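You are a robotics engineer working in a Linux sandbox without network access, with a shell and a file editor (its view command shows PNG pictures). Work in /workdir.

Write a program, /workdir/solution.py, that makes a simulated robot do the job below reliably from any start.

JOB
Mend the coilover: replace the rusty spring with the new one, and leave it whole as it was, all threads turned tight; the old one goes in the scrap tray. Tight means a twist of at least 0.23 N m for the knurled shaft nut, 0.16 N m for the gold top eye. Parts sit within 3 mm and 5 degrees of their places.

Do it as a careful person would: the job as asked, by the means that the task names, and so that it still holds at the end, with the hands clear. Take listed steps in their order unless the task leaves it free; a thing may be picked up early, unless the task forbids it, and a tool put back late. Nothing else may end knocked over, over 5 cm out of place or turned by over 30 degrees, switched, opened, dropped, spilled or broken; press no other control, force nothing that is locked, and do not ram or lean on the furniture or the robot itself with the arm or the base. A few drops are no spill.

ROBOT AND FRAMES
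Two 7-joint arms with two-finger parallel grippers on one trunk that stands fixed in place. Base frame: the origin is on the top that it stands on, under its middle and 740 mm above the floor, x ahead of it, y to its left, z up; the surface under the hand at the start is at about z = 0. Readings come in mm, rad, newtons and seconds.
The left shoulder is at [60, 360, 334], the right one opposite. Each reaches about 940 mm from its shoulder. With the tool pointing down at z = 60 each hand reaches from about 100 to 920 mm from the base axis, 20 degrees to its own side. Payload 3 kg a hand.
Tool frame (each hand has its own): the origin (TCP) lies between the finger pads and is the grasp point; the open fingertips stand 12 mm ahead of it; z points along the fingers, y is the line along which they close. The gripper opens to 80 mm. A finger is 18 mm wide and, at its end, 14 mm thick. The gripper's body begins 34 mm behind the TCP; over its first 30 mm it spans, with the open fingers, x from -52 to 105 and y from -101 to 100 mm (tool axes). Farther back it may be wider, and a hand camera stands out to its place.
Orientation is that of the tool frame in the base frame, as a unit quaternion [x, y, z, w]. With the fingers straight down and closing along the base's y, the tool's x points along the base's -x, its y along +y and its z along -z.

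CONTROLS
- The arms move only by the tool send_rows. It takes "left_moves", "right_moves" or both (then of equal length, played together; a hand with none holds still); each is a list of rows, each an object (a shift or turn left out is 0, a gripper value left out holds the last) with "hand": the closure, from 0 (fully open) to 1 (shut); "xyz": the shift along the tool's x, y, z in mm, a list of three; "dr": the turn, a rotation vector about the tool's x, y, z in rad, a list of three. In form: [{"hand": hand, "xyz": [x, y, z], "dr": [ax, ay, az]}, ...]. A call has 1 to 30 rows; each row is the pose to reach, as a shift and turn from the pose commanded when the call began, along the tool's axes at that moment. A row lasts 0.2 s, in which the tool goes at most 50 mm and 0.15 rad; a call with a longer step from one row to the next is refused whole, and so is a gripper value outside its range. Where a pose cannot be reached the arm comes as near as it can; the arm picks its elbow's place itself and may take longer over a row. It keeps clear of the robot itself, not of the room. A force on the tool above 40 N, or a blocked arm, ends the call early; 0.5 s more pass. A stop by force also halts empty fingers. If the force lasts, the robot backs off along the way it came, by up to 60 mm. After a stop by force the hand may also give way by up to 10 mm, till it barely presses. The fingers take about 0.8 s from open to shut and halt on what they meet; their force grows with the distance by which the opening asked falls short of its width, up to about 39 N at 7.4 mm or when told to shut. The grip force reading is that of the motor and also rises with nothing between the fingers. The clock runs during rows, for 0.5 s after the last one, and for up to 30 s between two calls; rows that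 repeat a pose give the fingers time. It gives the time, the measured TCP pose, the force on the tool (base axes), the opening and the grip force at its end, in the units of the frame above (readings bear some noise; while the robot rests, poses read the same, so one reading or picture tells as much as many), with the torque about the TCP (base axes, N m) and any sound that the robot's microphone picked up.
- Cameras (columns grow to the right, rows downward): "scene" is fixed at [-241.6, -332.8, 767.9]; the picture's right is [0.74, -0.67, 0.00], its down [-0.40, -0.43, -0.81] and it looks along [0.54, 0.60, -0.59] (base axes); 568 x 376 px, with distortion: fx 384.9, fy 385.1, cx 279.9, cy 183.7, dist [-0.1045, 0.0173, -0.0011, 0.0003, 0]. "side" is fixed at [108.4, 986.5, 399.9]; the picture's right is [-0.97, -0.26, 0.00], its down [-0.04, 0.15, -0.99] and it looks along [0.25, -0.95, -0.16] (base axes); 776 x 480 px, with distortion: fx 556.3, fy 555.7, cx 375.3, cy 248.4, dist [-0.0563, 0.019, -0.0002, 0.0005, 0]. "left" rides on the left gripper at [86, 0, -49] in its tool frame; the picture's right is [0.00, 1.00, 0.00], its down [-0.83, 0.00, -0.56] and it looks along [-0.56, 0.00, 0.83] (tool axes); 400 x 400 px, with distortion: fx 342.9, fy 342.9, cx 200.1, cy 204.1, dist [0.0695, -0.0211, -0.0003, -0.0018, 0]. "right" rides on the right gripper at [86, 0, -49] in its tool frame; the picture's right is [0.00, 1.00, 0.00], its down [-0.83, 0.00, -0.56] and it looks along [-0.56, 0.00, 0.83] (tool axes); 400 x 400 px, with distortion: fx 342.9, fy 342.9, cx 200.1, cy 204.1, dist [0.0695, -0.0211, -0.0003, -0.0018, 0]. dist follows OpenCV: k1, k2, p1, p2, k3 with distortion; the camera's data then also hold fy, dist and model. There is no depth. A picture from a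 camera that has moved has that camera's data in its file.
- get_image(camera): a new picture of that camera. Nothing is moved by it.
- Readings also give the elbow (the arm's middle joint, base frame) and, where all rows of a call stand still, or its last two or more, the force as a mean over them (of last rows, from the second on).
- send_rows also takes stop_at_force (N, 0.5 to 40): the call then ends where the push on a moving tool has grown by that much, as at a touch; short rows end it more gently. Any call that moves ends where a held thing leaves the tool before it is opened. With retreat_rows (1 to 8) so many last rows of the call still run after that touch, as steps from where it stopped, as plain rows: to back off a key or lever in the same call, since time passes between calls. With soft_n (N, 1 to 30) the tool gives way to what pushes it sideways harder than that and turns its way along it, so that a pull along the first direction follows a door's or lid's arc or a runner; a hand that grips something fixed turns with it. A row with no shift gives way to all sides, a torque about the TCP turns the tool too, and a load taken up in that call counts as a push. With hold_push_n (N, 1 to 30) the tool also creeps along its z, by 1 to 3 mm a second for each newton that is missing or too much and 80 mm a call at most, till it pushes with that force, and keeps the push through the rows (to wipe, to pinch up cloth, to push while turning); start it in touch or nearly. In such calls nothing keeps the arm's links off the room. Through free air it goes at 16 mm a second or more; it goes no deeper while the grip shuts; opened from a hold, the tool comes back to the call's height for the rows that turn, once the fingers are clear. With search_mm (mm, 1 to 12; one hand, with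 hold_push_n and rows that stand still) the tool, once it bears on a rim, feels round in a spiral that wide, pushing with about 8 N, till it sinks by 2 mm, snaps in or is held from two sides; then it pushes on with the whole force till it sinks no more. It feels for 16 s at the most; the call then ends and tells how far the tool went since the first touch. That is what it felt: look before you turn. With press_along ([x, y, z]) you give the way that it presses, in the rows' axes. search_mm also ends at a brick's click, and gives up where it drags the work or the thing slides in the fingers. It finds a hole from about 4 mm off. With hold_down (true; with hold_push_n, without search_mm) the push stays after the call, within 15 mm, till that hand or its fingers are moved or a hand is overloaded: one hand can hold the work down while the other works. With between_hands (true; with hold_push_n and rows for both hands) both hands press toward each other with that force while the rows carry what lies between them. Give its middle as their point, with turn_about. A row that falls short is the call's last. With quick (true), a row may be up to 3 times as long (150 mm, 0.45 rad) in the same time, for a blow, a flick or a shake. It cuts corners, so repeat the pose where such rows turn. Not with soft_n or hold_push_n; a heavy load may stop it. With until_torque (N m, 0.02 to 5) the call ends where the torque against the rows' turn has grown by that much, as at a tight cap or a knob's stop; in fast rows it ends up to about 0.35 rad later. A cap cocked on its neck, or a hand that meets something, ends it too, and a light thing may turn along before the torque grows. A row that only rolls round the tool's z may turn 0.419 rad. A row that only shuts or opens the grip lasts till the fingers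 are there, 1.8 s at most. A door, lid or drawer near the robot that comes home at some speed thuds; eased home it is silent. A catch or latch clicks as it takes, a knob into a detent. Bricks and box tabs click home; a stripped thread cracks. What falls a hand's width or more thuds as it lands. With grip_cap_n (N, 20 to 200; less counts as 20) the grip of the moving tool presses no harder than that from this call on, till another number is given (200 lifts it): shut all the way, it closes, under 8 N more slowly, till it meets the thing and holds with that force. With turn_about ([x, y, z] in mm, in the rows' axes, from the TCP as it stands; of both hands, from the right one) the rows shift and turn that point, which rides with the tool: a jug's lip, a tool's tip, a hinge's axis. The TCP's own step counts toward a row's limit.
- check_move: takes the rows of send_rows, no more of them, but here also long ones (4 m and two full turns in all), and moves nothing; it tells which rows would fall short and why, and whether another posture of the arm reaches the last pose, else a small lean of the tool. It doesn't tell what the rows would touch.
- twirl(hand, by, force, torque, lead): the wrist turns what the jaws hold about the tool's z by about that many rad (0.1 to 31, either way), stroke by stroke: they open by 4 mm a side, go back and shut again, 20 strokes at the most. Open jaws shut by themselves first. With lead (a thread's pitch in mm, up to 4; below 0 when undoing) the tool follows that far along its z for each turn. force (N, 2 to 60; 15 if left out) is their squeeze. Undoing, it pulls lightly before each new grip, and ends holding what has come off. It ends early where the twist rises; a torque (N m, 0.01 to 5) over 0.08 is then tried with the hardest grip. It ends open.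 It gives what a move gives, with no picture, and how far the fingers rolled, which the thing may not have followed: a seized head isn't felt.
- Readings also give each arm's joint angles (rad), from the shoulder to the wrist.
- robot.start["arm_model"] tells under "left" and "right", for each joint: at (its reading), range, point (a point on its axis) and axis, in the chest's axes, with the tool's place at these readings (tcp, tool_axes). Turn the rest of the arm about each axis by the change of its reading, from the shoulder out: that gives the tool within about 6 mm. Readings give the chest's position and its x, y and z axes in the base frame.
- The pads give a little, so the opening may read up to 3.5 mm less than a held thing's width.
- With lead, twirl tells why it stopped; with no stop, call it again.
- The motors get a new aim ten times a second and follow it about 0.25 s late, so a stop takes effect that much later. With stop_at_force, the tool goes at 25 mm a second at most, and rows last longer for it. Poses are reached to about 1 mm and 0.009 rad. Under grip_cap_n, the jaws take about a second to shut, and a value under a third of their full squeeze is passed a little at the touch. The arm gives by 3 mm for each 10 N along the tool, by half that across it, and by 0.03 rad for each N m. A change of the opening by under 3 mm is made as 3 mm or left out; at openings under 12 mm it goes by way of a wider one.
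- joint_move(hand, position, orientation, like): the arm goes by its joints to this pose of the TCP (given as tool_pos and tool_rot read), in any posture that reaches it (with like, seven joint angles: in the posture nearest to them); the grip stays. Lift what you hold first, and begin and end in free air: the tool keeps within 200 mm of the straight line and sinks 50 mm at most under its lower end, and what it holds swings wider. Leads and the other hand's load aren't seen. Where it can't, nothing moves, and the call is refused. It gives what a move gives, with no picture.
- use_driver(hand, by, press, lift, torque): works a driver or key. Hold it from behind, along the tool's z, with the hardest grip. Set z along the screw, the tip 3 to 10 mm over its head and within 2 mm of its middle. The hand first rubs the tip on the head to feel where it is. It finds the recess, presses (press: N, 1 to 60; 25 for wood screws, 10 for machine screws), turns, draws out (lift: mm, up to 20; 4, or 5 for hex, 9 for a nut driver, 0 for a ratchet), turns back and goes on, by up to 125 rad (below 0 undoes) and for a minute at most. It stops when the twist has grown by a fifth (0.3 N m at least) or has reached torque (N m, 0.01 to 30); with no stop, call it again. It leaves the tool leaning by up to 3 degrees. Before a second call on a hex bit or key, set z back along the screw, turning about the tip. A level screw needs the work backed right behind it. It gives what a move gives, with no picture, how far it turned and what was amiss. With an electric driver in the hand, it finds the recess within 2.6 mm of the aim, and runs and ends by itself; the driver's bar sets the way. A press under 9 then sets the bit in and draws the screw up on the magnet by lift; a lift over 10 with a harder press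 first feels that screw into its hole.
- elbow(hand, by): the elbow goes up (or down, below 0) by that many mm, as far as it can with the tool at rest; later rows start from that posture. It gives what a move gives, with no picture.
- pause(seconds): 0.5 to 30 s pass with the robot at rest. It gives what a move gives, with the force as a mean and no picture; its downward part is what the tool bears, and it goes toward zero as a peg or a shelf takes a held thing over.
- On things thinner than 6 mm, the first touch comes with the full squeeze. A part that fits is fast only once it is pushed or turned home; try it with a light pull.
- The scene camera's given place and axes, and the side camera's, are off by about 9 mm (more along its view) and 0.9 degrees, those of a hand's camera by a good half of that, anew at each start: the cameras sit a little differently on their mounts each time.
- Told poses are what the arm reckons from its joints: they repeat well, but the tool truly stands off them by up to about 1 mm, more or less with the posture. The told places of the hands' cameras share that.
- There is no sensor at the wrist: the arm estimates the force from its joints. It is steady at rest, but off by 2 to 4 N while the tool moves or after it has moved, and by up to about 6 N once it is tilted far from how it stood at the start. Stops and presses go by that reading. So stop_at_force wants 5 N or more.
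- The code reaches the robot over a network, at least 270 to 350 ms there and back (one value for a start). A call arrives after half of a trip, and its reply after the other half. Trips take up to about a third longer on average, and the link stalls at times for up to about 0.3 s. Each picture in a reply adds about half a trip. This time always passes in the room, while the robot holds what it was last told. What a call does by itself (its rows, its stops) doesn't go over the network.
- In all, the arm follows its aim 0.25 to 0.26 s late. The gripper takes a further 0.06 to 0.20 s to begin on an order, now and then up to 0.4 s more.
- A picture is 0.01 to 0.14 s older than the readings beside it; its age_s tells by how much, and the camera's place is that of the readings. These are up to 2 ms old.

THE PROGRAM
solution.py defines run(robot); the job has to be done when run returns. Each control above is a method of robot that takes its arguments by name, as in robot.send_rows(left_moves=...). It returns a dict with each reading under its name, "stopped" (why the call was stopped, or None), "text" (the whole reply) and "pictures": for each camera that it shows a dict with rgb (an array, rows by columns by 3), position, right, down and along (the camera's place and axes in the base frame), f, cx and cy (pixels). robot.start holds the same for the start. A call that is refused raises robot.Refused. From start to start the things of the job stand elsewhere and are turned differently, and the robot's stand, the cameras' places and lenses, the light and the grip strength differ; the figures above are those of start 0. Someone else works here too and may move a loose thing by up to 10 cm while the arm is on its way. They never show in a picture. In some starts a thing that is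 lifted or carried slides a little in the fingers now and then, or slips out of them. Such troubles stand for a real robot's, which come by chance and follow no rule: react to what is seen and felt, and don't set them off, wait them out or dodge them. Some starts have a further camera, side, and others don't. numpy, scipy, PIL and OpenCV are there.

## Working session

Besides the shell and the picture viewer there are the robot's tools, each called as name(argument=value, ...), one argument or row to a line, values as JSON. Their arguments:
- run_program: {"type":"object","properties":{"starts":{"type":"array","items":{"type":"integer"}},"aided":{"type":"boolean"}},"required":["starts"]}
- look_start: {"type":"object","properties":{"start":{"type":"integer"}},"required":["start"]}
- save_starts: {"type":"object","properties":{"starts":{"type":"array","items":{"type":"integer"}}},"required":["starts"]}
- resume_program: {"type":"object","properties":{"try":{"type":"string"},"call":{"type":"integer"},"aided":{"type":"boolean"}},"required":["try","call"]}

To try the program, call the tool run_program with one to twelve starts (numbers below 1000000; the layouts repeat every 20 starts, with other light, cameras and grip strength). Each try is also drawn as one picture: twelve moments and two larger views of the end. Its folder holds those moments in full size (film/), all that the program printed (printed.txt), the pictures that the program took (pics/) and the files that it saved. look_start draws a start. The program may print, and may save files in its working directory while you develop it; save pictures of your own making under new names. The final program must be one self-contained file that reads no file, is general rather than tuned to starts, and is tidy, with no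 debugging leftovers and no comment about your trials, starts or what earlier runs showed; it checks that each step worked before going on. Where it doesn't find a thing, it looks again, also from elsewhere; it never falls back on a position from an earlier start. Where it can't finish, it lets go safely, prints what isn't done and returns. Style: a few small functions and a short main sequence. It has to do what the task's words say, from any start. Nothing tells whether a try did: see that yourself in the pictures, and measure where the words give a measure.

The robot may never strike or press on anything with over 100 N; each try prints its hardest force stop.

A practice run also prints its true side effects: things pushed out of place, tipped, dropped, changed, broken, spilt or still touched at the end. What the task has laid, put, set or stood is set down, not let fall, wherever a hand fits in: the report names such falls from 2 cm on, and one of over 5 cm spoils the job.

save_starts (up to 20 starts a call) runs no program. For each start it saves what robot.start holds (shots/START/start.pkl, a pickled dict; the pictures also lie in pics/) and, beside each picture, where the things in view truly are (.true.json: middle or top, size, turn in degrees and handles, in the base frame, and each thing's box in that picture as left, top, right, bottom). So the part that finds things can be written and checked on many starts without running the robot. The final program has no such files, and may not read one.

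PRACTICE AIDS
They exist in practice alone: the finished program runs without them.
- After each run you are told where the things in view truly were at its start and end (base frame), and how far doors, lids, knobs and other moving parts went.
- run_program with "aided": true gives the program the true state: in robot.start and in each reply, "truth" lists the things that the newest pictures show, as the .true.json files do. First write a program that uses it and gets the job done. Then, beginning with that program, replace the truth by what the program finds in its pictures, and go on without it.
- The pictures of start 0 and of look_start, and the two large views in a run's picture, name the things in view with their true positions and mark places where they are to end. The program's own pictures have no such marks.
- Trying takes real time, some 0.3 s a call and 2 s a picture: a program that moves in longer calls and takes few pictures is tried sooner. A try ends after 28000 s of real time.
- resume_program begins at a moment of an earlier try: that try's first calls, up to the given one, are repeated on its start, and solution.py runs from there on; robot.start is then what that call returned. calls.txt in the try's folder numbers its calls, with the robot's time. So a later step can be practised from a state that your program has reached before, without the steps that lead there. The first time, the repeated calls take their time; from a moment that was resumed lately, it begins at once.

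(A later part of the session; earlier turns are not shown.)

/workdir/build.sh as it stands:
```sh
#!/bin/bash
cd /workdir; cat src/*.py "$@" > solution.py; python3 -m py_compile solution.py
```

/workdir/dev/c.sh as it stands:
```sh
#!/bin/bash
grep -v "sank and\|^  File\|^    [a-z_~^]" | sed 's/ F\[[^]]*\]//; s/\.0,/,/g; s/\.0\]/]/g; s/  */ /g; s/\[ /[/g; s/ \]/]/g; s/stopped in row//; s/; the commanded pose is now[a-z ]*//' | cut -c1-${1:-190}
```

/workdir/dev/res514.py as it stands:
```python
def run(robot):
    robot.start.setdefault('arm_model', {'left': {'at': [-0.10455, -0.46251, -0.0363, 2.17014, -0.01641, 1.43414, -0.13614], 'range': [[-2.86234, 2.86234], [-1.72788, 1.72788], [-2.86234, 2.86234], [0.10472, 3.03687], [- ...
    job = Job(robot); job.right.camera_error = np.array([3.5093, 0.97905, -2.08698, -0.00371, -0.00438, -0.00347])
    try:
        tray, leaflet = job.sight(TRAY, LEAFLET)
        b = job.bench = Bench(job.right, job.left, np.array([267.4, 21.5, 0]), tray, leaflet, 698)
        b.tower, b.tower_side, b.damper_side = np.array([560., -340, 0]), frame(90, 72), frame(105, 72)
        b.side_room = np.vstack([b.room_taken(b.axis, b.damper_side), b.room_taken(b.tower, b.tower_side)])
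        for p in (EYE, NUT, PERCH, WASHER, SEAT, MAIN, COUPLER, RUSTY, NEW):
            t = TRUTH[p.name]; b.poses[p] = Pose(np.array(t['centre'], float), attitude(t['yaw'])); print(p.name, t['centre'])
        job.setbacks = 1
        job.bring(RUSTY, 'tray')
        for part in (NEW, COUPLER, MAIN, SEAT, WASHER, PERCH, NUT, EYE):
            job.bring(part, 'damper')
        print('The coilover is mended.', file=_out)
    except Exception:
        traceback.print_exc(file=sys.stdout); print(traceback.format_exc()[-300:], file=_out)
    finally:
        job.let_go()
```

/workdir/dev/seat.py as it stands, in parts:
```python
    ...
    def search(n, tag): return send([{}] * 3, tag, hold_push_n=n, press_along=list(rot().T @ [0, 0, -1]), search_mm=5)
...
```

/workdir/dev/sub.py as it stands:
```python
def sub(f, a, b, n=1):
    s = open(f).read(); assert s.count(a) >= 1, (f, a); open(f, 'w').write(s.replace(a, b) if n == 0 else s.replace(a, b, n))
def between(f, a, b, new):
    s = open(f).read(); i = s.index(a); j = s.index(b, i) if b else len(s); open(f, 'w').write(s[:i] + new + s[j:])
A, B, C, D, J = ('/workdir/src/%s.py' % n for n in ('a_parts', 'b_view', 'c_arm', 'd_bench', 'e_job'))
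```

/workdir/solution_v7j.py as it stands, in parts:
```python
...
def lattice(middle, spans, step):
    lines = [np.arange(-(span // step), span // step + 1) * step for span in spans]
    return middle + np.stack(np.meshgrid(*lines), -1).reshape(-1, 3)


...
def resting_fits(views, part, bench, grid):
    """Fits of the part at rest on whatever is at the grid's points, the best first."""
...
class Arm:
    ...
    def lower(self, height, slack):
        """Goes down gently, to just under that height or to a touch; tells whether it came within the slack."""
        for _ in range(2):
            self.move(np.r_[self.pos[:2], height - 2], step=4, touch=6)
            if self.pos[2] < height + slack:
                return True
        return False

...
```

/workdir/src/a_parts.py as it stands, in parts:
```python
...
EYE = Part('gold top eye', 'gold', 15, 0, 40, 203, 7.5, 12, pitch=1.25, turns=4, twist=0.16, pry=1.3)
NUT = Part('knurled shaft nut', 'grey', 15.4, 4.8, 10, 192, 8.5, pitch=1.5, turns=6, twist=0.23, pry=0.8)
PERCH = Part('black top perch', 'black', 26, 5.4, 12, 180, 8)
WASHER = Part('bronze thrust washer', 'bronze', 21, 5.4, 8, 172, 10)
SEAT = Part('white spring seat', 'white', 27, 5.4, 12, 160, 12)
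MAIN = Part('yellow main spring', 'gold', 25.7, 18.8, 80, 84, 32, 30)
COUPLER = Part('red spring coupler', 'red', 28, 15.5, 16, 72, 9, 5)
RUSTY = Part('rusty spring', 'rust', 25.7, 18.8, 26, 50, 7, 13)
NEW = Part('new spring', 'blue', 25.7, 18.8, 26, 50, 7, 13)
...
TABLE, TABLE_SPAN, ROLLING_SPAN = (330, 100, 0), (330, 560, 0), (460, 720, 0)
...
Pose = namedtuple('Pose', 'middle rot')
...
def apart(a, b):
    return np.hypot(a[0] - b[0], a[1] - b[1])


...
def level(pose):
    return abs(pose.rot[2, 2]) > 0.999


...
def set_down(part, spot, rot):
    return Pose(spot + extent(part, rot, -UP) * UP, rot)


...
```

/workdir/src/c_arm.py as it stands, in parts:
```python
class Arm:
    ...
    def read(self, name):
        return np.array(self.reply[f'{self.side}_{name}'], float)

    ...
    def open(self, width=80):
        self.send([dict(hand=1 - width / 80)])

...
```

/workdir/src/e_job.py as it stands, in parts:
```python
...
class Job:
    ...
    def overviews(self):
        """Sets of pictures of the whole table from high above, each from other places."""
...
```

resume_program(
  try="070_start514",
  call=432,
  aided=true,
)

```text
start 514: the program ran to its end; ended at 919 s after 11 calls; force stops 0; side effects: co rusty was dropped, not set down; picture: runs/071_start514/film.png
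truly, at the start (base frame, mm): new spring middle [195.0, 153.0, 13.0], turned 146.0 degrees; red spring coupler middle [268.0, 20.0, 80.0], turned -90.0 degrees; yellow main spring middle [268.0, 20.0, 124.0], turned -90.0 degrees; white spring seat middle [268.0, 20.0, 166.0], turned -90.0 degrees; bronze thrust washer middle [268.0, 20.0, 176.0], turned -90.0 degrees; black top perch middle [268.0, 20.0, 186.0], turned -90.0 degrees; knurled shaft nut middle [268.0, 20.0, 197.0], turned -90.0 degrees; gold top eye middle [268.0, 20.0, 223.0], turned -90.0 degrees; rusty spring middle [268.0, 20.0, 63.0], turned -90.0 degrees; scrap top [443.0, -282.0, 4.0], turned -106.0 degrees; leaflet middle [492.0, 84.0, 133.0], turned -78.0 degrees
truly, at the end (base frame, mm): 
Traceback (most recent call last):
  File "solution.py", line 1371, in run
    t = TRUTH[p.name]; b.poses[p] = Pose(np.array(t['centre'], float), attitude(t['yaw'])); print(p.name, t['centre'])
        ~~~~~^^^^^^^^
KeyError: 'gold top eye'
```

```bash
cd /workdir; ./build.sh; d=$(ls -d runs/* | tail -1); head -48 $d/log.txt | dev/c.sh 130
```

```text
 furnish []
Traceback (most recent call last):
KeyError: 'gold top eye'
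```

```bash
cd /workdir; python3 - <<'E'
s=open('dev/res514.py').read()
a=s.index("        for p in (EYE, NUT, PERCH, WASHER, SEAT, MAIN"); b=s.index("        job.setbacks = 1")
s=s[:a]+'''        for p, at in ((MAIN, (559.7, -340.4, 40)), (COUPLER, (560, -340.4, 84)), (RUSTY, (509.8, -378, 13)), (NEW, (195, 153, 13))): b.poses[p] = Pose(np.array(at, float), np.eye(3))
        views = next(job.overviews())
        for p in (SEAT, WASHER, PERCH, NUT, EYE):
            fits = [f for f in resting_fits(views, p, b, lattice(TABLE, TABLE_SPAN, 7)) if level(f.pose) and apart(f.pose.middle, b.axis) > 80]
            b.poses[p] = set_down(p, fits[0].pose.middle * (1, 1, 0), np.eye(3)); print(p.name, fits[0].score, b.poses[p].middle)
'''+s[b:]
open('dev/res514.py','w').write(s)
E
./build.sh dev/log.py dev/res514.py
```

```text
(no output)
```

resume_program(
  try="070_start514",
  call=432,
  aided=true,
)

```text
start 514: the program ran to its end; ended at 2825 s after 734 calls; force stops 1, the hardest at 74 N; side effects: none; picture: runs/072_start514/film.png
truly, at the start (base frame, mm): new spring middle [195.0, 153.0, 13.0], turned 146.0 degrees; red spring coupler middle [268.0, 20.0, 80.0], turned -90.0 degrees; yellow main spring middle [268.0, 20.0, 124.0], turned -90.0 degrees; white spring seat middle [268.0, 20.0, 166.0], turned -90.0 degrees; bronze thrust washer middle [268.0, 20.0, 176.0], turned -90.0 degrees; black top perch middle [268.0, 20.0, 186.0], turned -90.0 degrees; knurled shaft nut middle [268.0, 20.0, 197.0], turned -90.0 degrees; gold top eye middle [268.0, 20.0, 223.0], turned -90.0 degrees; rusty spring middle [268.0, 20.0, 63.0], turned -90.0 degrees; scrap top [443.0, -282.0, 4.0], turned -106.0 degrees; leaflet middle [492.0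, 84.0, 133.0], turned -78.0 degrees
truly, at the end (base frame, mm): 
The coilover is mended.
```

```bash
cd /workdir; ./build.sh; d=$(ls -d runs/* | tail -1); head -40 $d/log.txt | dev/c.sh 130
```

```text
 furnish []
white spring seat 0.7903701782226562 [344. -180. 6.]
bronze thrust washer 0.6135963111795405 [162. -40. 4.]
black top perch 0.6849042690866362 [281. 261. 6.]
knurled shaft nut 0.5216247970993454 [204. 240. 5.]
gold top eye 0.3966092024699296 [365. -117. 20.]
look rusty t970 r240/0 0.54 [509.9 -377.8 13.] tilt 0 err None None 
 plan rusty tray () None
look coupler t1009 r90/72 0.69 [560.6 -340.8 84.] tilt 0 err None None 
 plan coupler table () r270/0 > [300 -120 0] 315/0
 pick t1043 r270/0 [560.6 -340.9 93.2] w53.5 [] dev 0 0
 STOP t1048 [377.6 -186.3 274.4]  8 (right hand): the held thing left the tool['heard: thud']
 put RAISED it slipped out of the fingers t1048 r302/0 [377.6 -186.3 274.4] w0.0 [] dev 7 28
rusty spring: it slipped out of the fingers
 furnish []
look rusty t1100 r15/0 0.50 [509.5 -378. 13.] tilt 0 err None None 
 plan rusty tray () r90/30 > [440.4 -278.1 4.] 300/30
 pick RAISED something is in the way of the fingers t1125 r90/30 [509.4 -378.4 87.4] w73.1 [] dev 0 0
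rusty spring: something is in the way of the fingers
 furnish []
look rusty t1179 r300/0 0.56 [509.2 -377.8 13.] tilt 0 err None None 
 plan rusty tray () None
look main t1206 r90/72 0.77 [560.6 -340.9 40.] tilt 0 err None None 
 plan main table () r270/0 > [560 -300 0] 270/0
 pick t1240 r270/0 [561.3 -341.6 72.8] w51.8 [] dev 0 0
 put t1248 r270/0 [560.4 -299.6 72.4] w51.8 [] dev 1 5
look rusty t1281 r90/0 0.64 [509.6 -377.6 13.] tilt 0 err None None 
 plan rusty table () None
look rusty t1352 r90/0 0.64 [509.7 -377.8 13.] tilt 0 err None None 
 plan rusty table ((-2, -7),) None
 drag rusty ('r90/60', array([502.7, -376.6, 39.8]), array([35.4, -35.4, 0.]))
 drawn True t1404 r90/60 [537.5 -411.5 106.8] w80.1 [([545, -415, 13], 94, 180)]
 furnish []
look rusty t1456 r90/0 0.70 [543.8 -413.2 13.] tilt 0 err [-1.2 1.8 0.] tt 180 
look rusty t1492 r315/0 0.64 [544.2 -413. 13.] tilt 0 err [-0.8 2. 0.] tt 180 
 plan rusty tray () r270/0 > [439.3 -277.7 4.] 315/0
 pick t1514 r270/0 [545.2 -412.6 20.2] w50.0 [([545, -415, 13], 93, 180)] dev 1 0
 put t1524 r315/0 [439.6 -277.4 23.9] w50.0 [([441, -279, 17], 138, 180)] dev 9 9
 furnish [array([-0.7, 3.3]), array([3.4, 2.3])]
look rusty t1580 r285/20 0.54 [440.1 -277.5 17.] tilt 0 err None None 
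```

```bash
cd /workdir; grep -n -B4 -A3 "passed its limit" runs/072_start514/log.txt | dev/c.sh 170; tail -22 runs/072_start514/log.txt | grep -E "^look|tighten" | dev/c.sh 150; python3 -c "
import cv2; im=cv2.imread('runs/072_start514/film.png'); cv2.imwrite('m.png', im[600:])"
```

```text
117- plan eye damper () r190/0 > [267.4 21.5 203.] 270/0
118- pick t2599 r190/0 [351. -117.9 26.5] w13.6 [] dev 4 4
119- put t2607 r270/0 [267.3 21.7 236.7] w13.6 [] dev 1 4
120- start RAISED the thread did not catch t2610 r180/0 [267.4 21.7 238.6] w13.6 M -0.09 [] axis [267.4 21.5]
121: STOP t2618 [351.7 -116. 28.7]  9 (right hand): the force on the tool passed its limit at 74 N (the readings are from after the []
122- put t2618 r190/0 [351.7 -116. 28.7] w13.6 [] dev 3 3
123-gold top eye: the thread did not catch
124- furnish [array([-0.3, 3.3]), array([4.5, 2.])]
look eye t2574 r60/0 0.45 [350.8 -117.1 20.] tilt 0 err None None 
look eye t2669 r120/0 0.50 [343.9 -116.8 20.] tilt 0 err None None 
289:13.6:-0.06 285:13.6:0.08 281:13.6:0.13 277:13.6:0.19 273:13.6:0.29 269:13.6:0.23 265:14.0:0.49 262:14.3:0.66 258:15.0:0.89 tighten t2788 r258/0 [2
look eye t2820 r180/0 0.63 [267.5 21.4 223.] tilt 0 err None None 
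```

View /workdir/m.png

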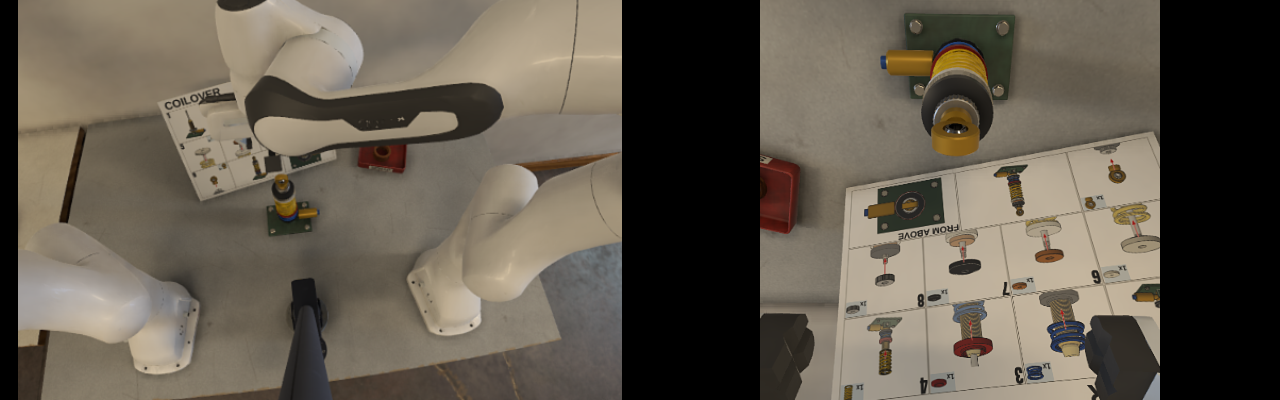

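```bash
cd /workdir; cp solution.py solution_v7k.py; cp -r src src_v7k; cat > dev/touch.py <<'E'
import numpy as np, re, collections
from scipy.spatial.transform import Rotation
def run(robot):
    S = {'r': robot.start}; g = np.random.default_rng(1)
    pos = lambda: np.array(S['r']['right_tool_pos']); rot = lambda: Rotation.from_quat(S['r']['right_tool_rot']).as_matrix()
    R0 = rot(); cnt = collections.Counter(); spikes = []; ends = collections.defaultdict(list)
    def send(rows, tag, **o):
        S['r'] = robot.send_rows(right_moves=rows, **o); st = S['r']['stopped'] or ''
        m = re.search(r'passed its limit at (\d+)', st)
        if m: spikes.append((tag, int(m.group(1))))
        return st
    def move(p, step, tag, **o):
        d = rot().T @ (np.array(p) - pos()); t = Rotation.from_matrix(rot().T @ R0).as_rotvec(); n = int(np.linalg.norm(d) / step) + 1
        return send([dict(xyz=list(d * k / n), dr=list(t * k / n)) for k in range(1, n + 1)], tag, **o)
    move([*pos()[:2], 275], 6, 'up'); at = np.array([400., -60]); move([*at, 275], 35, 'over'); move([*at, 45], 35, 'down')
    H = 18
    for k in range(560):
        if S['r']['right_width'] < 40:
            cnt['lost'] += 1; send([dict(hand=0.02)], 'open'); move([*pos()[:2], H], 4, 'back', stop_at_force=6); send([dict(hand=1)], 'close')
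            if S['r']['right_width'] < 40: break
        move([*(at + g.uniform(-3, 3, 2)), H + g.uniform(10, 14)], 35, 'up')
        d = pos()[2] - (H - 2); kind = ('fast', 'slow')[k % 2]
        steps = np.linspace(0, d, int(d / 4) + 2)[1:] if kind == 'fast' else np.r_[np.linspace(0, d - 5, int((d - 5) / 4) + 2)[1:], d - 5 + np.arange(1, 6)]
        send([dict(xyz=list(rot().T @ [0, 0, -s])) for s in steps], kind, stop_at_force=6)
        cnt[kind] += 1; ends[kind].append((pos()[2], S['r']['right_wrist_force'][2]))
    print(dict(cnt), spikes, {k: np.mean(v, axis=0).round(1).tolist() for k, v in ends.items()})
E
cp dev/touch.py solution.py
```

```text
(no output)
```

resume_program(
  try="060_start501",
  call=558,
  aided=true,
)

```text
start 501: the program ran to its end; ended at 3124 s after 1123 calls; force stops 27, the hardest at 42 N; side effects: co seat is still touched; picture: runs/073_start501/film.png
truly, at the start (base frame, mm): new spring middle [133.0, 41.0, 13.0], turned -10.0 degrees; red spring coupler middle [268.0, 70.0, 80.0], turned -90.0 degrees; yellow main spring middle [268.0, 70.0, 124.0], turned -90.0 degrees; white spring seat middle [268.0, 70.0, 166.0], turned -90.0 degrees; bronze thrust washer middle [268.0, 70.0, 176.0], turned -90.0 degrees; black top perch middle [268.0, 70.0, 186.0], turned -90.0 degrees; knurled shaft nut middle [268.0, 70.0, 197.0], turned -90.0 degrees; gold top eye middle [268.0, 70.0, 223.0], turned -90.0 degrees; rusty spring middle [268.0, 70.0, 63.0], turned -90.0 degrees; scrap top [289.0, -202.0, 4.0], turned -112.0 degrees; leaflet middle [510.0, 125.0, 133.0], turned -80.0 degrees
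truly, at the end (base frame, mm): new spring middle [267.0, 70.0, 63.0], turned 55.0 degrees; red spring coupler middle [268.0, 70.0, 80.0], turned -88.0 degrees; yellow main spring middle [268.0, 70.0, 124.0], turned -89.0 degrees; white spring seat middle [400.0, -60.0, 6.0], turned -90.0 degrees; bronze thrust washer middle [401.0, -279.0, 4.0], turned -90.0 degrees; black top perch middle [202.0, 240.0, 6.0], turned -75.0 degrees; knurled shaft nut middle [541.0, -180.0, 5.0], turned -90.0 degrees; gold top eye middle [376.0, -93.0, 20.0], turned 174.0 degrees; rusty spring middle [292.0, -199.0, 17.0], turned -150.0 degrees; scrap top [289.0, -202.0, 4.0], turned -112.0 degrees; scrap tray middle [289.0, -202.0, 14.0], turned -112.0 degrees; leaflet middle [528.0, 132.0, 133.0], turned -77.0 degrees
{'fast': 280, 'slow': 280} [('fast', 40), ('fast', 40), ('fast', 40), ('fast', 40), ('fast', 40), ('fast', 40), ('fast', 40), ('fast', 40), ('fast', 40), ('fast', 40), ('fast', 40), ('fast', 40), ('fast', 40), ('fast', 40), ('fast', 40), ('fast', 40), ('slow', 40), ('fast', 40), ('slow', 42), ('fast', 40), ('fast', 40), ('slow', 40), ('fast', 40), ('fast', 40), ('fast', 40), ('slow', 40), ('fast', 40)] {'fast': [18.4, 1.8], 'slow': [18.4, 1.9]}
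```

```bash
cd /workdir; ./build.sh
```

```text
(no output)
```

```bash
cd /workdir; python3 - <<'E'
exec(open('dev/sub.py').read())
sub(C, '''            self.move(np.r_[self.pos[:2], height - 2], step=4, touch=6)
            if self.pos[2] < height + slack:
''', '''            if self.pos[2] > height + 6:
                self.move(np.r_[self.pos[:2], height + 5], step=4, touch=6)
            if self.pos[2] < height + 7:  # the last bit goes slowly, or the landing jolts
                self.move(np.r_[self.pos[:2], height - 2], step=1, touch=6)
            if self.pos[2] < height + slack:
''')
E
./build.sh; diff solution.py solution_v7j.py; awk 'length>120' solution.py | wc -l; grep -c -i truth solution.py; cp solution.py solution_v7l.py; cp -r src src_v7l
```

```text
518,521c518
<             if self.pos[2] > height + 6:
<                 self.move(np.r_[self.pos[:2], height + 5], step=4, touch=6)
<             if self.pos[2] < height + 7:  # the last bit goes slowly, or the landing jolts
<                 self.move(np.r_[self.pos[:2], height - 2], step=1, touch=6)
---
>             self.move(np.r_[self.pos[:2], height - 2], step=4, touch=6)
907,911d903
<     def covered(self, part):
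<         """Whether another part stands on that one."""
<         middle = self.poses[part].middle
<         return any(apart(pose.middle, middle) < 15 and pose.middle[2] > middle[2] + 4 for pose in self.poses.values())
< 
913c905
<         """The loose parts round that one, the topmost first; each only if nothing stands on it by then."""
---
>         """The loose parts round that one, the topmost first."""
916,917c908
<         near.sort(key=lambda other: -self.poses[other].middle[2])
<         return (other for other in near if not self.covered(other))
---
>         return sorted(near, key=lambda other: -self.poses[other].middle[2])
0
0
```

run_program(
  starts=[516,517,518,519,520,521,522,523,526,528,529,534],
)

```text
start 516: the program ran to its end; ended at 1792 s after 847 calls; force stops 0; side effects: none; picture: runs/074_start516/film.png
truly, at the start (base frame, mm): new spring middle [69.0, 170.0, 13.0], turned 131.0 degrees; red spring coupler middle [218.0, 70.0, 80.0], turned -90.0 degrees; yellow main spring middle [218.0, 70.0, 124.0], turned -90.0 degrees; white spring seat middle [218.0, 70.0, 166.0], turned -90.0 degrees; bronze thrust washer middle [218.0, 70.0, 176.0], turned -90.0 degrees; black top perch middle [218.0, 70.0, 186.0], turned -90.0 degrees; knurled shaft nut middle [218.0, 70.0, 197.0], turned -90.0 degrees; gold top eye middle [218.0, 70.0, 223.0], turned -90.0 degrees; rusty spring middle [218.0, 70.0, 63.0], turned -90.0 degrees; scrap top [261.0, -142.0, 4.0], turned -67.0 degrees; leaflet middle [504.0, 257.0, 133.0], turned -96.0 degrees
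truly, at the end (base frame, mm): new spring middle [219.0, 70.0, 63.0], turned -65.0 degrees; red spring coupler middle [218.0, 71.0, 80.0], turned -92.0 degrees; yellow main spring middle [218.0, 71.0, 124.0], turned -91.0 degrees; white spring seat middle [218.0, 70.0, 166.0], turned -91.0 degrees; bronze thrust washer middle [218.0, 70.0, 176.0], turned -77.0 degrees; black top perch middle [219.0, 70.0, 186.0], turned -74.0 degrees; knurled shaft nut middle [218.0, 70.0, 197.0], turned -96.0 degrees; gold top eye middle [218.0, 70.0, 223.0], turned -93.0 degrees; rusty spring middle [262.0, -139.0, 17.0], turned 166.0 degrees; scrap top [261.0, -142.0, 4.0], turned -67.0 degrees; scrap tray middle [261.0, -142.0, 14.0], turned -67.0 degrees; leaflet middle [504.0, 257.0, 133.0], turned -96.0 degrees
black top perch: something is in the way of the fingers
The coilover is mended.

start 517: the program ran to its end; ended at 1748 s after 844 calls; force stops 0; side effects: none; picture: runs/074_start517/film.png
truly, at the start (base frame, mm): new spring middle [330.0, 176.0, 13.0], turned -46.0 degrees; red spring coupler middle [368.0, 70.0, 80.0], turned -90.0 degrees; yellow main spring middle [368.0, 70.0, 124.0], turned -90.0 degrees; white spring seat middle [368.0, 70.0, 166.0], turned -90.0 degrees; bronze thrust washer middle [368.0, 70.0, 176.0], turned -90.0 degrees; black top perch middle [368.0, 70.0, 186.0], turned -90.0 degrees; knurled shaft nut middle [368.0, 70.0, 197.0], turned -90.0 degrees; gold top eye middle [368.0, 70.0, 223.0], turned -90.0 degrees; rusty spring middle [368.0, 70.0, 63.0], turned -90.0 degrees; scrap top [449.0, -212.0, 4.0], turned -72.0 degrees; leaflet middle [533.0, 245.0, 133.0], turned -83.0 degrees
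truly, at the end (base frame, mm): new spring middle [368.0, 70.0, 63.0], turned -45.0 degrees; red spring coupler middle [368.0, 70.0, 80.0], turned -84.0 degrees; yellow main spring middle [369.0, 71.0, 124.0], turned -91.0 degrees; white spring seat middle [368.0, 70.0, 166.0], turned -91.0 degrees; bronze thrust washer middle [368.0, 70.0, 176.0], turned -92.0 degrees; black top perch middle [368.0, 69.0, 186.0], turned -62.0 degrees; knurled shaft nut middle [368.0, 70.0, 197.0], turned -97.0 degrees; gold top eye middle [368.0, 70.0, 223.0], turned -90.0 degrees; rusty spring middle [448.0, -211.0, 17.0], turned -135.0 degrees; scrap top [449.0, -212.0, 4.0], turned -72.0 degrees; leaflet middle [533.0, 245.0, 133.0], turned -83.0 degrees
bronze thrust washer: it slipped out of the fingers
The coilover is mended.

start 518: the program ran to its end; ended at 1658 s after 838 calls; force stops 0; side effects: none; picture: runs/074_start518/film.png
truly, at the start (base frame, mm): new spring middle [410.0, 192.0, 13.0], turned 36.0 degrees; red spring coupler middle [368.0, 70.0, 80.0], turned -90.0 degrees; yellow main spring middle [368.0, 70.0, 124.0], turned -90.0 degrees; white spring seat middle [368.0, 70.0, 166.0], turned -90.0 degrees; bronze thrust washer middle [368.0, 70.0, 176.0], turned -90.0 degrees; black top perch middle [368.0, 70.0, 186.0], turned -90.0 degrees; knurled shaft nut middle [368.0, 70.0, 197.0], turned -90.0 degrees; gold top eye middle [368.0, 70.0, 223.0], turned -90.0 degrees; rusty spring middle [368.0, 70.0, 63.0], turned -90.0 degrees; scrap top [485.0, -212.0, 4.0], turned -107.0 degrees; leaflet middle [642.0, 110.0, 133.0], turned -99.0 degrees; scrap tray middle [485.0, -212.0, 14.0], turned -107.0 degrees
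truly, at the end (base frame, mm): new spring middle [368.0, 71.0, 63.0], turned 36.0 degrees; red spring coupler middle [368.0, 70.0, 80.0], turned -90.0 degrees; yellow main spring middle [368.0, 71.0, 124.0], turned -91.0 degrees; white spring seat middle [368.0, 70.0, 166.0], turned 14.0 degrees; bronze thrust washer middle [368.0, 70.0, 176.0], turned -107.0 degrees; black top perch middle [368.0, 70.0, 186.0], turned -93.0 degrees; knurled shaft nut middle [368.0, 70.0, 197.0], turned -86.0 degrees; gold top eye middle [368.0, 70.0, 223.0], turned 88.0 degrees; rusty spring middle [486.0, -208.0, 17.0], turned -45.0 degrees; scrap top [485.0, -212.0, 4.0], turned -107.0 degrees; leaflet middle [642.0, 110.0, 133.0], turned -99.0 degrees
The coilover is mended.

start 519: the program ran to its end; ended at 1863 s after 847 calls; force stops 0; side effects: none; picture: runs/074_start519/film.png
truly, at the start (base frame, mm): new spring middle [260.0, 193.0, 13.0], turned -89.0 degrees; red spring coupler middle [268.0, 70.0, 80.0], turned -90.0 degrees; yellow main spring middle [268.0, 70.0, 124.0], turned -90.0 degrees; white spring seat middle [268.0, 70.0, 166.0], turned -90.0 degrees; bronze thrust washer middle [268.0, 70.0, 176.0], turned -90.0 degrees; black top perch middle [268.0, 70.0, 186.0], turned -90.0 degrees; knurled shaft nut middle [268.0, 70.0, 197.0], turned -90.0 degrees; gold top eye middle [268.0, 70.0, 223.0], turned -90.0 degrees; rusty spring middle [268.0, 70.0, 63.0], turned -90.0 degrees; scrap top [213.0, -181.0, 4.0], turned -69.0 degrees; leaflet middle [527.0, 361.0, 133.0], turned -102.0 degrees
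truly, at the end (base frame, mm): new spring middle [260.0, 193.0, 13.0], turned -89.0 degrees; red spring coupler middle [268.0, 70.0, 80.0], turned -90.0 degrees; yellow main spring middle [268.0, 70.0, 124.0], turned -90.0 degrees; white spring seat middle [268.0, 70.0, 166.0], turned -90.0 degrees; bronze thrust washer middle [268.0, 70.0, 176.0], turned -90.0 degrees; black top perch middle [102.0, 247.0, 6.0], turned -43.0 degrees; knurled shaft nut middle [340.0, -79.0, 5.0], turned -75.0 degrees; gold top eye middle [499.0, 60.0, 20.0], turned -105.0 degrees; rusty spring middle [268.0, 70.0, 63.0], turned -90.0 degrees; scrap top [213.0, -181.0, 4.0], turned -69.0 degrees; leaflet middle [527.0, 361.0, 133.0], turned -102.0 degrees
black top perch: there is no way to take it from where it lies
black top perch: there is no way to take it from where it lies
black top perch: there is no way to take it from where it lies
black top perch: there is no way to take it from where it lies
black top perch: there is no way to take it from where it lies
black top perch: there is no way to take it from where it lies
black top perch: there is no way to take it from where it lies
black top perch: there is no way to take it from where it lies
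black top perch: there is no way to take it from where it lies
black top perch: there is no way to take it from where it lies
black top perch: there is no way to take it from where it lies
black top perch: there is no way to take it from where it lies
black top perch: there is no way to take it from where it lies
black top perch: there is no way to take it from where it lies
black top perch: there is no way to take it from where it lies
black top perch: there is no way to take it from where it lies
black top perch: there is no way to take it from where it lies
black top perch: there is no way to take it from where it lies
black top perch: there is no way to take it from where it lies
black top perch: there is no way to take it from where it lies
black top perch: there is no way to take it from where it lies
black top perch: there is no way to take it from where it lies
black top perch: there is no way to take it from where it lies
black top perch: there is no way to take it from where it lies
black top perch: there is no way to take it from where it lies
black top perch: there is no way to take it from where it lies
black top perch: there is no way to take it from where it lies
black top perch: there is no way to take it from where it lies
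black top perch: there is no way to take it from where it lies
Not done: the black top perch did not get to the table.

start 520: the program ran to its end; ended at 1716 s after 852 calls; force stops 0; side effects: none; picture: runs/074_start520/film.png
truly, at the start (base frame, mm): new spring middle [198.0, 177.0, 13.0], turned 117.0 degrees; red spring coupler middle [318.0, 170.0, 80.0], turned -90.0 degrees; yellow main spring middle [318.0, 170.0, 124.0], turned -90.0 degrees; white spring seat middle [318.0, 170.0, 166.0], turned -90.0 degrees; bronze thrust washer middle [318.0, 170.0, 176.0], turned -90.0 degrees; black top perch middle [318.0, 170.0, 186.0], turned -90.0 degrees; knurled shaft nut middle [318.0, 170.0, 197.0], turned -90.0 degrees; gold top eye middle [318.0, 170.0, 223.0], turned -90.0 degrees; rusty spring middle [318.0, 170.0, 63.0], turned -90.0 degrees; scrap top [322.0, -40.0, 4.0], turned -92.0 degrees
truly, at the end (base frame, mm): new spring middle [318.0, 170.0, 63.0], turned 26.0 degrees; red spring coupler middle [319.0, 170.0, 80.0], turned -96.0 degrees; yellow main spring middle [318.0, 170.0, 124.0], turned -91.0 degrees; white spring seat middle [318.0, 169.0, 166.0], turned -91.0 degrees; bronze thrust washer middle [318.0, 169.0, 176.0], turned -92.0 degrees; black top perch middle [318.0, 170.0, 186.0], turned -93.0 degrees; knurled shaft nut middle [318.0, 170.0, 197.0], turned -95.0 degrees; gold top eye middle [318.0, 170.0, 223.0], turned -91.0 degrees; rusty spring middle [322.0, -37.0, 17.0], turned -114.0 degrees; scrap top [322.0, -40.0, 4.0], turned -92.0 degrees; leaflet middle [598.0, 228.0, 133.0], turned -93.0 degrees; scrap tray middle [322.0, -40.0, 14.0], turned -92.0 degrees
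red spring coupler: it does not go down to its place
The coilover is mended.

start 521: the program ran to its end; ended at 1673 s after 818 calls; force stops 0; side effects: none; picture: runs/074_start521/film.png
truly, at the start (base frame, mm): new spring middle [133.0, 41.0, 13.0], turned -10.0 degrees; red spring coupler middle [268.0, 70.0, 80.0], turned -90.0 degrees; yellow main spring middle [268.0, 70.0, 124.0], turned -90.0 degrees; white spring seat middle [268.0, 70.0, 166.0], turned -90.0 degrees; black top perch middle [268.0, 70.0, 186.0], turned -90.0 degrees; knurled shaft nut middle [268.0, 70.0, 197.0], turned -90.0 degrees; gold top eye middle [268.0, 70.0, 223.0], turned -90.0 degrees; rusty spring middle [268.0, 70.0, 63.0], turned -90.0 degrees; scrap top [289.0, -202.0, 4.0], turned -112.0 degrees; leaflet middle [510.0, 125.0, 133.0], turned -80.0 degrees
truly, at the end (base frame, mm): new spring middle [268.0, 70.0, 63.0], turned 56.0 degrees; red spring coupler middle [268.0, 70.0, 80.0], turned -87.0 degrees; yellow main spring middle [267.0, 71.0, 124.0], turned -91.0 degrees; white spring seat middle [268.0, 70.0, 166.0], turned -92.0 degrees; black top perch middle [268.0, 70.0, 186.0], turned -93.0 degrees; knurled shaft nut middle [268.0, 70.0, 197.0], turned -123.0 degrees; gold top eye middle [268.0, 70.0, 223.0], turned -95.0 degrees; rusty spring middle [292.0, -200.0, 17.0], turned -150.0 degrees; scrap top [289.0, -202.0, 4.0], turned -112.0 degrees; leaflet middle [510.0, 125.0, 133.0], turned -80.0 degrees
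The coilover is mended.

start 522: the program ran to its end; ended at 1820 s after 856 calls; force stops 0; side effects: none; picture: runs/074_start522/film.png
truly, at the start (base frame, mm): new spring middle [406.0, 276.0, 13.0], turned 46.0 degrees; red spring coupler middle [368.0, -30.0, 80.0], turned -90.0 degrees; yellow main spring middle [368.0, -30.0, 124.0], turned -90.0 degrees; white spring seat middle [368.0, -30.0, 166.0], turned -90.0 degrees; bronze thrust washer middle [368.0, -30.0, 176.0], turned -90.0 degrees; black top perch middle [368.0, -30.0, 186.0], turned -90.0 degrees; knurled shaft nut middle [368.0, -30.0, 197.0], turned -90.0 degrees; gold top eye middle [368.0, -30.0, 223.0], turned -90.0 degrees; rusty spring middle [368.0, -30.0, 63.0], turned -90.0 degrees; scrap top [388.0, -234.0, 4.0], turned -95.0 degrees; leaflet middle [624.0, 108.0, 133.0], turned -85.0 degrees
truly, at the end (base frame, mm): new spring middle [368.0, -30.0, 63.0], turned 31.0 degrees; red spring coupler middle [369.0, -30.0, 80.0], turned -91.0 degrees; yellow main spring middle [368.0, -29.0, 124.0], turned -91.0 degrees; white spring seat middle [368.0, -30.0, 166.0], turned -91.0 degrees; bronze thrust washer middle [368.0, -30.0, 176.0], turned -121.0 degrees; black top perch middle [368.0, -29.0, 186.0], turned -93.0 degrees; knurled shaft nut middle [368.0, -30.0, 197.0], turned -96.0 degrees; gold top eye middle [368.0, -30.0, 223.0], turned -90.0 degrees; rusty spring middle [389.0, -232.0, 17.0], turned -104.0 degrees; scrap top [388.0, -234.0, 4.0], turned -95.0 degrees; leaflet middle [624.0, 108.0, 133.0], turned -85.0 degrees; scrap tray middle [388.0, -234.0, 14.0], turned -95.0 degrees
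new spring: the arm did not get there
bronze thrust washer: the fingers did not get it squarely
The coilover is mended.

start 523: the program ran to its end; ended at 1899 s after 885 calls; force stops 0; side effects: none; picture: runs/074_start523/film.png
truly, at the start (base frame, mm): new spring middle [220.0, 307.0, 13.0], turned 61.0 degrees; red spring coupler middle [268.0, 170.0, 80.0], turned -90.0 degrees; yellow main spring middle [268.0, 170.0, 124.0], turned -90.0 degrees; white spring seat middle [268.0, 170.0, 166.0], turned -90.0 degrees; bronze thrust washer middle [268.0, 170.0, 176.0], turned -90.0 degrees; black top perch middle [268.0, 170.0, 186.0], turned -90.0 degrees; knurled shaft nut middle [268.0, 170.0, 197.0], turned -90.0 degrees; gold top eye middle [268.0, 170.0, 223.0], turned -90.0 degrees; rusty spring middle [268.0, 170.0, 63.0], turned -90.0 degrees; scrap top [457.0, -21.0, 4.0], turned -118.0 degrees; leaflet middle [546.0, 388.0, 133.0], turned -95.0 degrees; scrap tray middle [457.0, -21.0, 14.0], turned -118.0 degrees
truly, at the end (base frame, mm): new spring middle [268.0, 170.0, 63.0], turned -131.0 degrees; red spring coupler middle [268.0, 170.0, 80.0], turned -93.0 degrees; yellow main spring middle [268.0, 171.0, 124.0], turned -91.0 degrees; white spring seat middle [268.0, 170.0, 166.0], turned -91.0 degrees; bronze thrust washer middle [268.0, 170.0, 176.0], turned -77.0 degrees; black top perch middle [268.0, 170.0, 186.0], turned -93.0 degrees; knurled shaft nut middle [268.0, 170.0, 197.0], turned -96.0 degrees; gold top eye middle [268.0, 170.0, 223.0], turned -91.0 degrees; rusty spring middle [461.0, -18.0, 17.0], turned -60.0 degrees; scrap top [457.0, -21.0, 4.0], turned -118.0 degrees
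new spring: the arm did not get there
The coilover is mended.

start 526: the program ran to its end; ended at 1649 s after 831 calls; force stops 0; side effects: none; picture: runs/074_start526/film.png
truly, at the start (base frame, mm): new spring middle [293.0, 332.0, 13.0], turned -109.0 degrees; red spring coupler middle [318.0, 170.0, 80.0], turned -90.0 degrees; yellow main spring middle [318.0, 170.0, 124.0], turned -90.0 degrees; white spring seat middle [318.0, 170.0, 166.0], turned -90.0 degrees; bronze thrust washer middle [318.0, 170.0, 176.0], turned -90.0 degrees; black top perch middle [318.0, 170.0, 186.0], turned -90.0 degrees; knurled shaft nut middle [318.0, 170.0, 197.0], turned -90.0 degrees; gold top eye middle [318.0, 170.0, 223.0], turned -90.0 degrees; rusty spring middle [318.0, 170.0, 63.0], turned -90.0 degrees; scrap top [271.0, -97.0, 4.0], turned -82.0 degrees
truly, at the end (base frame, mm): new spring middle [319.0, 170.0, 63.0], turned -63.0 degrees; red spring coupler middle [318.0, 170.0, 80.0], turned -91.0 degrees; yellow main spring middle [318.0, 171.0, 124.0], turned -92.0 degrees; white spring seat middle [318.0, 170.0, 166.0], turned -107.0 degrees; bronze thrust washer middle [318.0, 170.0, 176.0], turned -92.0 degrees; black top perch middle [318.0, 169.0, 186.0], turned -109.0 degrees; knurled shaft nut middle [318.0, 170.0, 197.0], turned -100.0 degrees; gold top eye middle [318.0, 170.0, 223.0], turned -90.0 degrees; rusty spring middle [273.0, -94.0, 17.0], turned -135.0 degrees; scrap top [271.0, -97.0, 4.0], turned -82.0 degrees; leaflet middle [570.0, 284.0, 133.0], turned -95.0 degrees
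new spring: the arm did not get there
The coilover is mended.

start 528: the program ran to its end; ended at 1944 s after 916 calls; force stops 0; side effects: none; picture: runs/074_start528/film.png
truly, at the start (base frame, mm): new spring middle [284.0, 224.0, 13.0], turned 17.0 degrees; red spring coupler middle [318.0, 120.0, 80.0], turned -90.0 degrees; yellow main spring middle [318.0, 120.0, 124.0], turned -90.0 degrees; white spring seat middle [318.0, 120.0, 166.0], turned -90.0 degrees; bronze thrust washer middle [318.0, 120.0, 176.0], turned -90.0 degrees; black top perch middle [318.0, 120.0, 186.0], turned -90.0 degrees; knurled shaft nut middle [318.0, 120.0, 197.0], turned -90.0 degrees; gold top eye middle [318.0, 120.0, 223.0], turned -90.0 degrees; rusty spring middle [318.0, 120.0, 63.0], turned -90.0 degrees; scrap top [514.0, -128.0, 4.0], turned -92.0 degrees; leaflet middle [507.0, 319.0, 133.0], turned -98.0 degrees
truly, at the end (base frame, mm): new spring middle [318.0, 120.0, 63.0], turned -29.0 degrees; red spring coupler middle [318.0, 120.0, 80.0], turned -92.0 degrees; yellow main spring middle [317.0, 120.0, 124.0], turned -91.0 degrees; white spring seat middle [318.0, 120.0, 166.0], turned -91.0 degrees; bronze thrust washer middle [318.0, 120.0, 176.0], turned -92.0 degrees; black top perch middle [318.0, 120.0, 186.0], turned -83.0 degrees; knurled shaft nut middle [318.0, 120.0, 197.0], turned -88.0 degrees; gold top eye middle [318.0, 120.0, 223.0], turned -91.0 degrees; rusty spring middle [513.0, -126.0, 17.0], turned -36.0 degrees; scrap top [514.0, -128.0, 4.0], turned -92.0 degrees; leaflet middle [507.0, 319.0, 133.0], turned -98.0 degrees
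rusty spring: it slipped out of the fingers
new spring: the fingers did not get it squarely
The coilover is mended.

start 529: the program ran to its end; ended at 1800 s after 849 calls; force stops 0; side effects: none; picture: runs/074_start529/film.png
truly, at the start (base frame, mm): new spring middle [228.0, 49.0, 13.0], turned -161.0 degrees; red spring coupler middle [318.0, 70.0, 80.0], turned -90.0 degrees; yellow main spring middle [318.0, 70.0, 124.0], turned -90.0 degrees; white spring seat middle [318.0, 70.0, 166.0], turned -90.0 degrees; bronze thrust washer middle [318.0, 70.0, 176.0], turned -90.0 degrees; black top perch middle [318.0, 70.0, 186.0], turned -90.0 degrees; knurled shaft nut middle [318.0, 70.0, 197.0], turned -90.0 degrees; gold top eye middle [318.0, 70.0, 223.0], turned -90.0 degrees; rusty spring middle [318.0, 70.0, 63.0], turned -90.0 degrees; scrap top [349.0, -222.0, 4.0], turned -51.0 degrees; leaflet middle [544.0, 363.0, 133.0], turned -83.0 degrees
truly, at the end (base frame, mm): new spring middle [318.0, 70.0, 63.0], turned -91.0 degrees; red spring coupler middle [318.0, 70.0, 80.0], turned -93.0 degrees; yellow main spring middle [318.0, 71.0, 124.0], turned -91.0 degrees; white spring seat middle [318.0, 70.0, 166.0], turned -91.0 degrees; bronze thrust washer middle [318.0, 70.0, 176.0], turned -92.0 degrees; black top perch middle [318.0, 70.0, 186.0], turned -94.0 degrees; knurled shaft nut middle [318.0, 70.0, 197.0], turned -133.0 degrees; gold top eye middle [318.0, 70.0, 223.0], turned -91.0 degrees; rusty spring middle [363.0, -211.0, 17.0], turned -120.0 degrees; scrap top [349.0, -222.0, 4.0], turned -51.0 degrees
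knurled shaft nut: the fingers did not get it squarely
The coilover is mended.

start 534: the program ran to its end; ended at 2084 s after 982 calls; force stops 2, the hardest at 61 N; side effects: none; picture: runs/074_start534/film.png
truly, at the start (base frame, mm): new spring middle [195.0, 152.0, 13.0], turned 146.0 degrees; red spring coupler middle [268.0, 20.0, 80.0], turned -90.0 degrees; yellow main spring middle [268.0, 20.0, 124.0], turned -90.0 degrees; white spring seat middle [268.0, 20.0, 166.0], turned -90.0 degrees; black top perch middle [268.0, 20.0, 186.0], turned -90.0 degrees; knurled shaft nut middle [268.0, 20.0, 197.0], turned -90.0 degrees; gold top eye middle [268.0, 20.0, 223.0], turned -90.0 degrees; rusty spring middle [268.0, 20.0, 63.0], turned -90.0 degrees; scrap top [443.0, -282.0, 4.0], turned -106.0 degrees; scrap tray middle [443.0, -282.0, 14.0], turned -106.0 degrees
truly, at the end (base frame, mm): new spring middle [268.0, 20.0, 63.0], turned 162.0 degrees; red spring coupler middle [268.0, 20.0, 80.0], turned -91.0 degrees; yellow main spring middle [268.0, 20.0, 124.0], turned -91.0 degrees; white spring seat middle [268.0, 19.0, 166.0], turned -92.0 degrees; black top perch middle [268.0, 20.0, 186.0], turned -94.0 degrees; knurled shaft nut middle [268.0, 20.0, 197.0], turned -97.0 degrees; gold top eye middle [268.0, 20.0, 223.0], turned 89.0 degrees; rusty spring middle [444.0, -280.0, 17.0], turned -59.0 degrees; scrap top [443.0, -282.0, 4.0], turned -106.0 degrees; leaflet middle [492.0, 84.0, 133.0], turned -78.0 degrees
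gold top eye: the arm did not get there
gold top eye: the thread did not catch
gold top eye: the thread did not catch
The coilover is mended.
```

```bash
cd /workdir; python3 - <<'E'
import cv2,glob,numpy as np
F=sorted(glob.glob('runs/074_start519/pics/*_right.png'))
calls=[l.split() for l in open('runs/074_start519/calls.txt') if 'get_image' in l]
sel=[k for k,c in enumerate(calls) if 470<float(c[1])][:8]
ims=[]
for k in sel:
    f=F[k+len(F)-len(calls)]; im=cv2.resize(cv2.imread(f),(280,280)); cv2.putText(im,'%s t%s'%(f[-13:-10],calls[k][1]),(3,14),0,.5,(255,255,255),1); ims.append(im)
cv2.imwrite('m.png',np.vstack([np.hstack(ims[k:k+4]) for k in range(0,len(ims),4)]))
E
```

```text
(no output)
```

View /workdir/m.png

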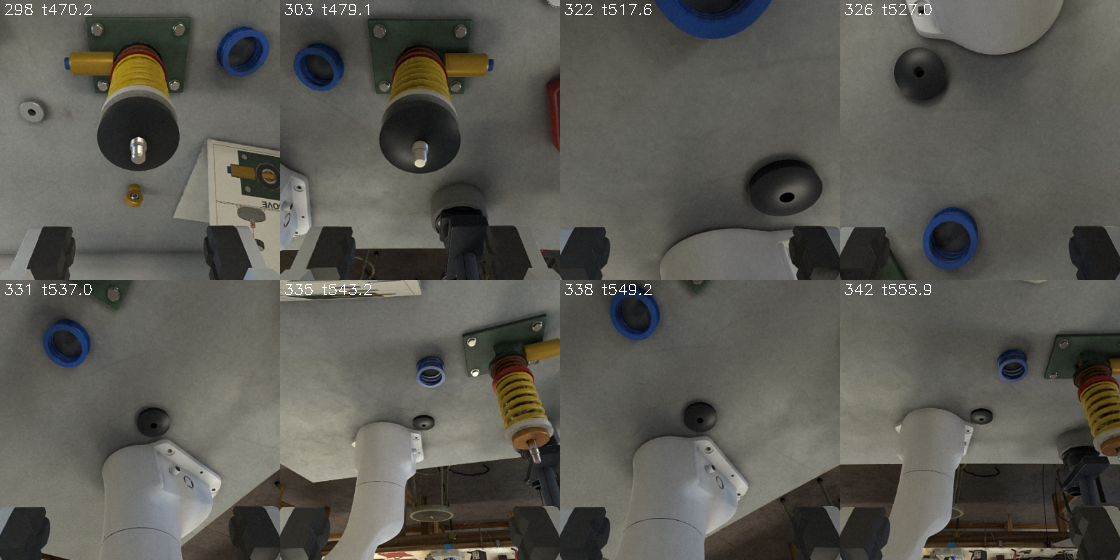

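```bash
cd /workdir; python3 - <<'E'
import glob,re,numpy as np
rows=[]
for f in sorted(glob.glob('runs/0[456][0-9]_*/log.txt')):
    if f[5:8]<'043': continue
    for l in open(f):
        if 'tighten' in l and 'RAISED' not in l and ', 223]' in l:
            st=[tuple(map(float,s.split(':'))) for s in l.split('tighten')[0].split() if s.count(':')==2]
            y=re.search(r'223\], (-?\d+)',l)
            if not y or len(st)<4: continue
            a=np.array(st); y=(int(y.group(1))+180)%180-90
            rows.append((y,a[-1,0],a[-1,1]-a[:,1].min(),a[-2,1]-a[:,1].min(),np.ptp(a[:,2]),a[-1,2],a[-2,2],a[-3,2]))
R=np.array(rows); print(len(R)); np.set_printoptions(precision=2,suppress=True)
print('off  n | hand yaw, pried, pried before, twist range, M last, M-1, M-2')
for y in sorted(set(R[:,0])):
    r=R[R[:,0]==y]; print(int(y),len(r),r[:,1:].mean(0),'min',r[:,[2,5]].min(0),'max',r[:,[2,5]].max(0))
E
```

```text
0
off  n | hand yaw, pried, pried before, twist range, M last, M-1, M-2Traceback (most recent call last):
  File "<stdin>", line 14, in <module>
IndexError: too many indices for array: array is 1-dimensional, but 2 were indexed
```

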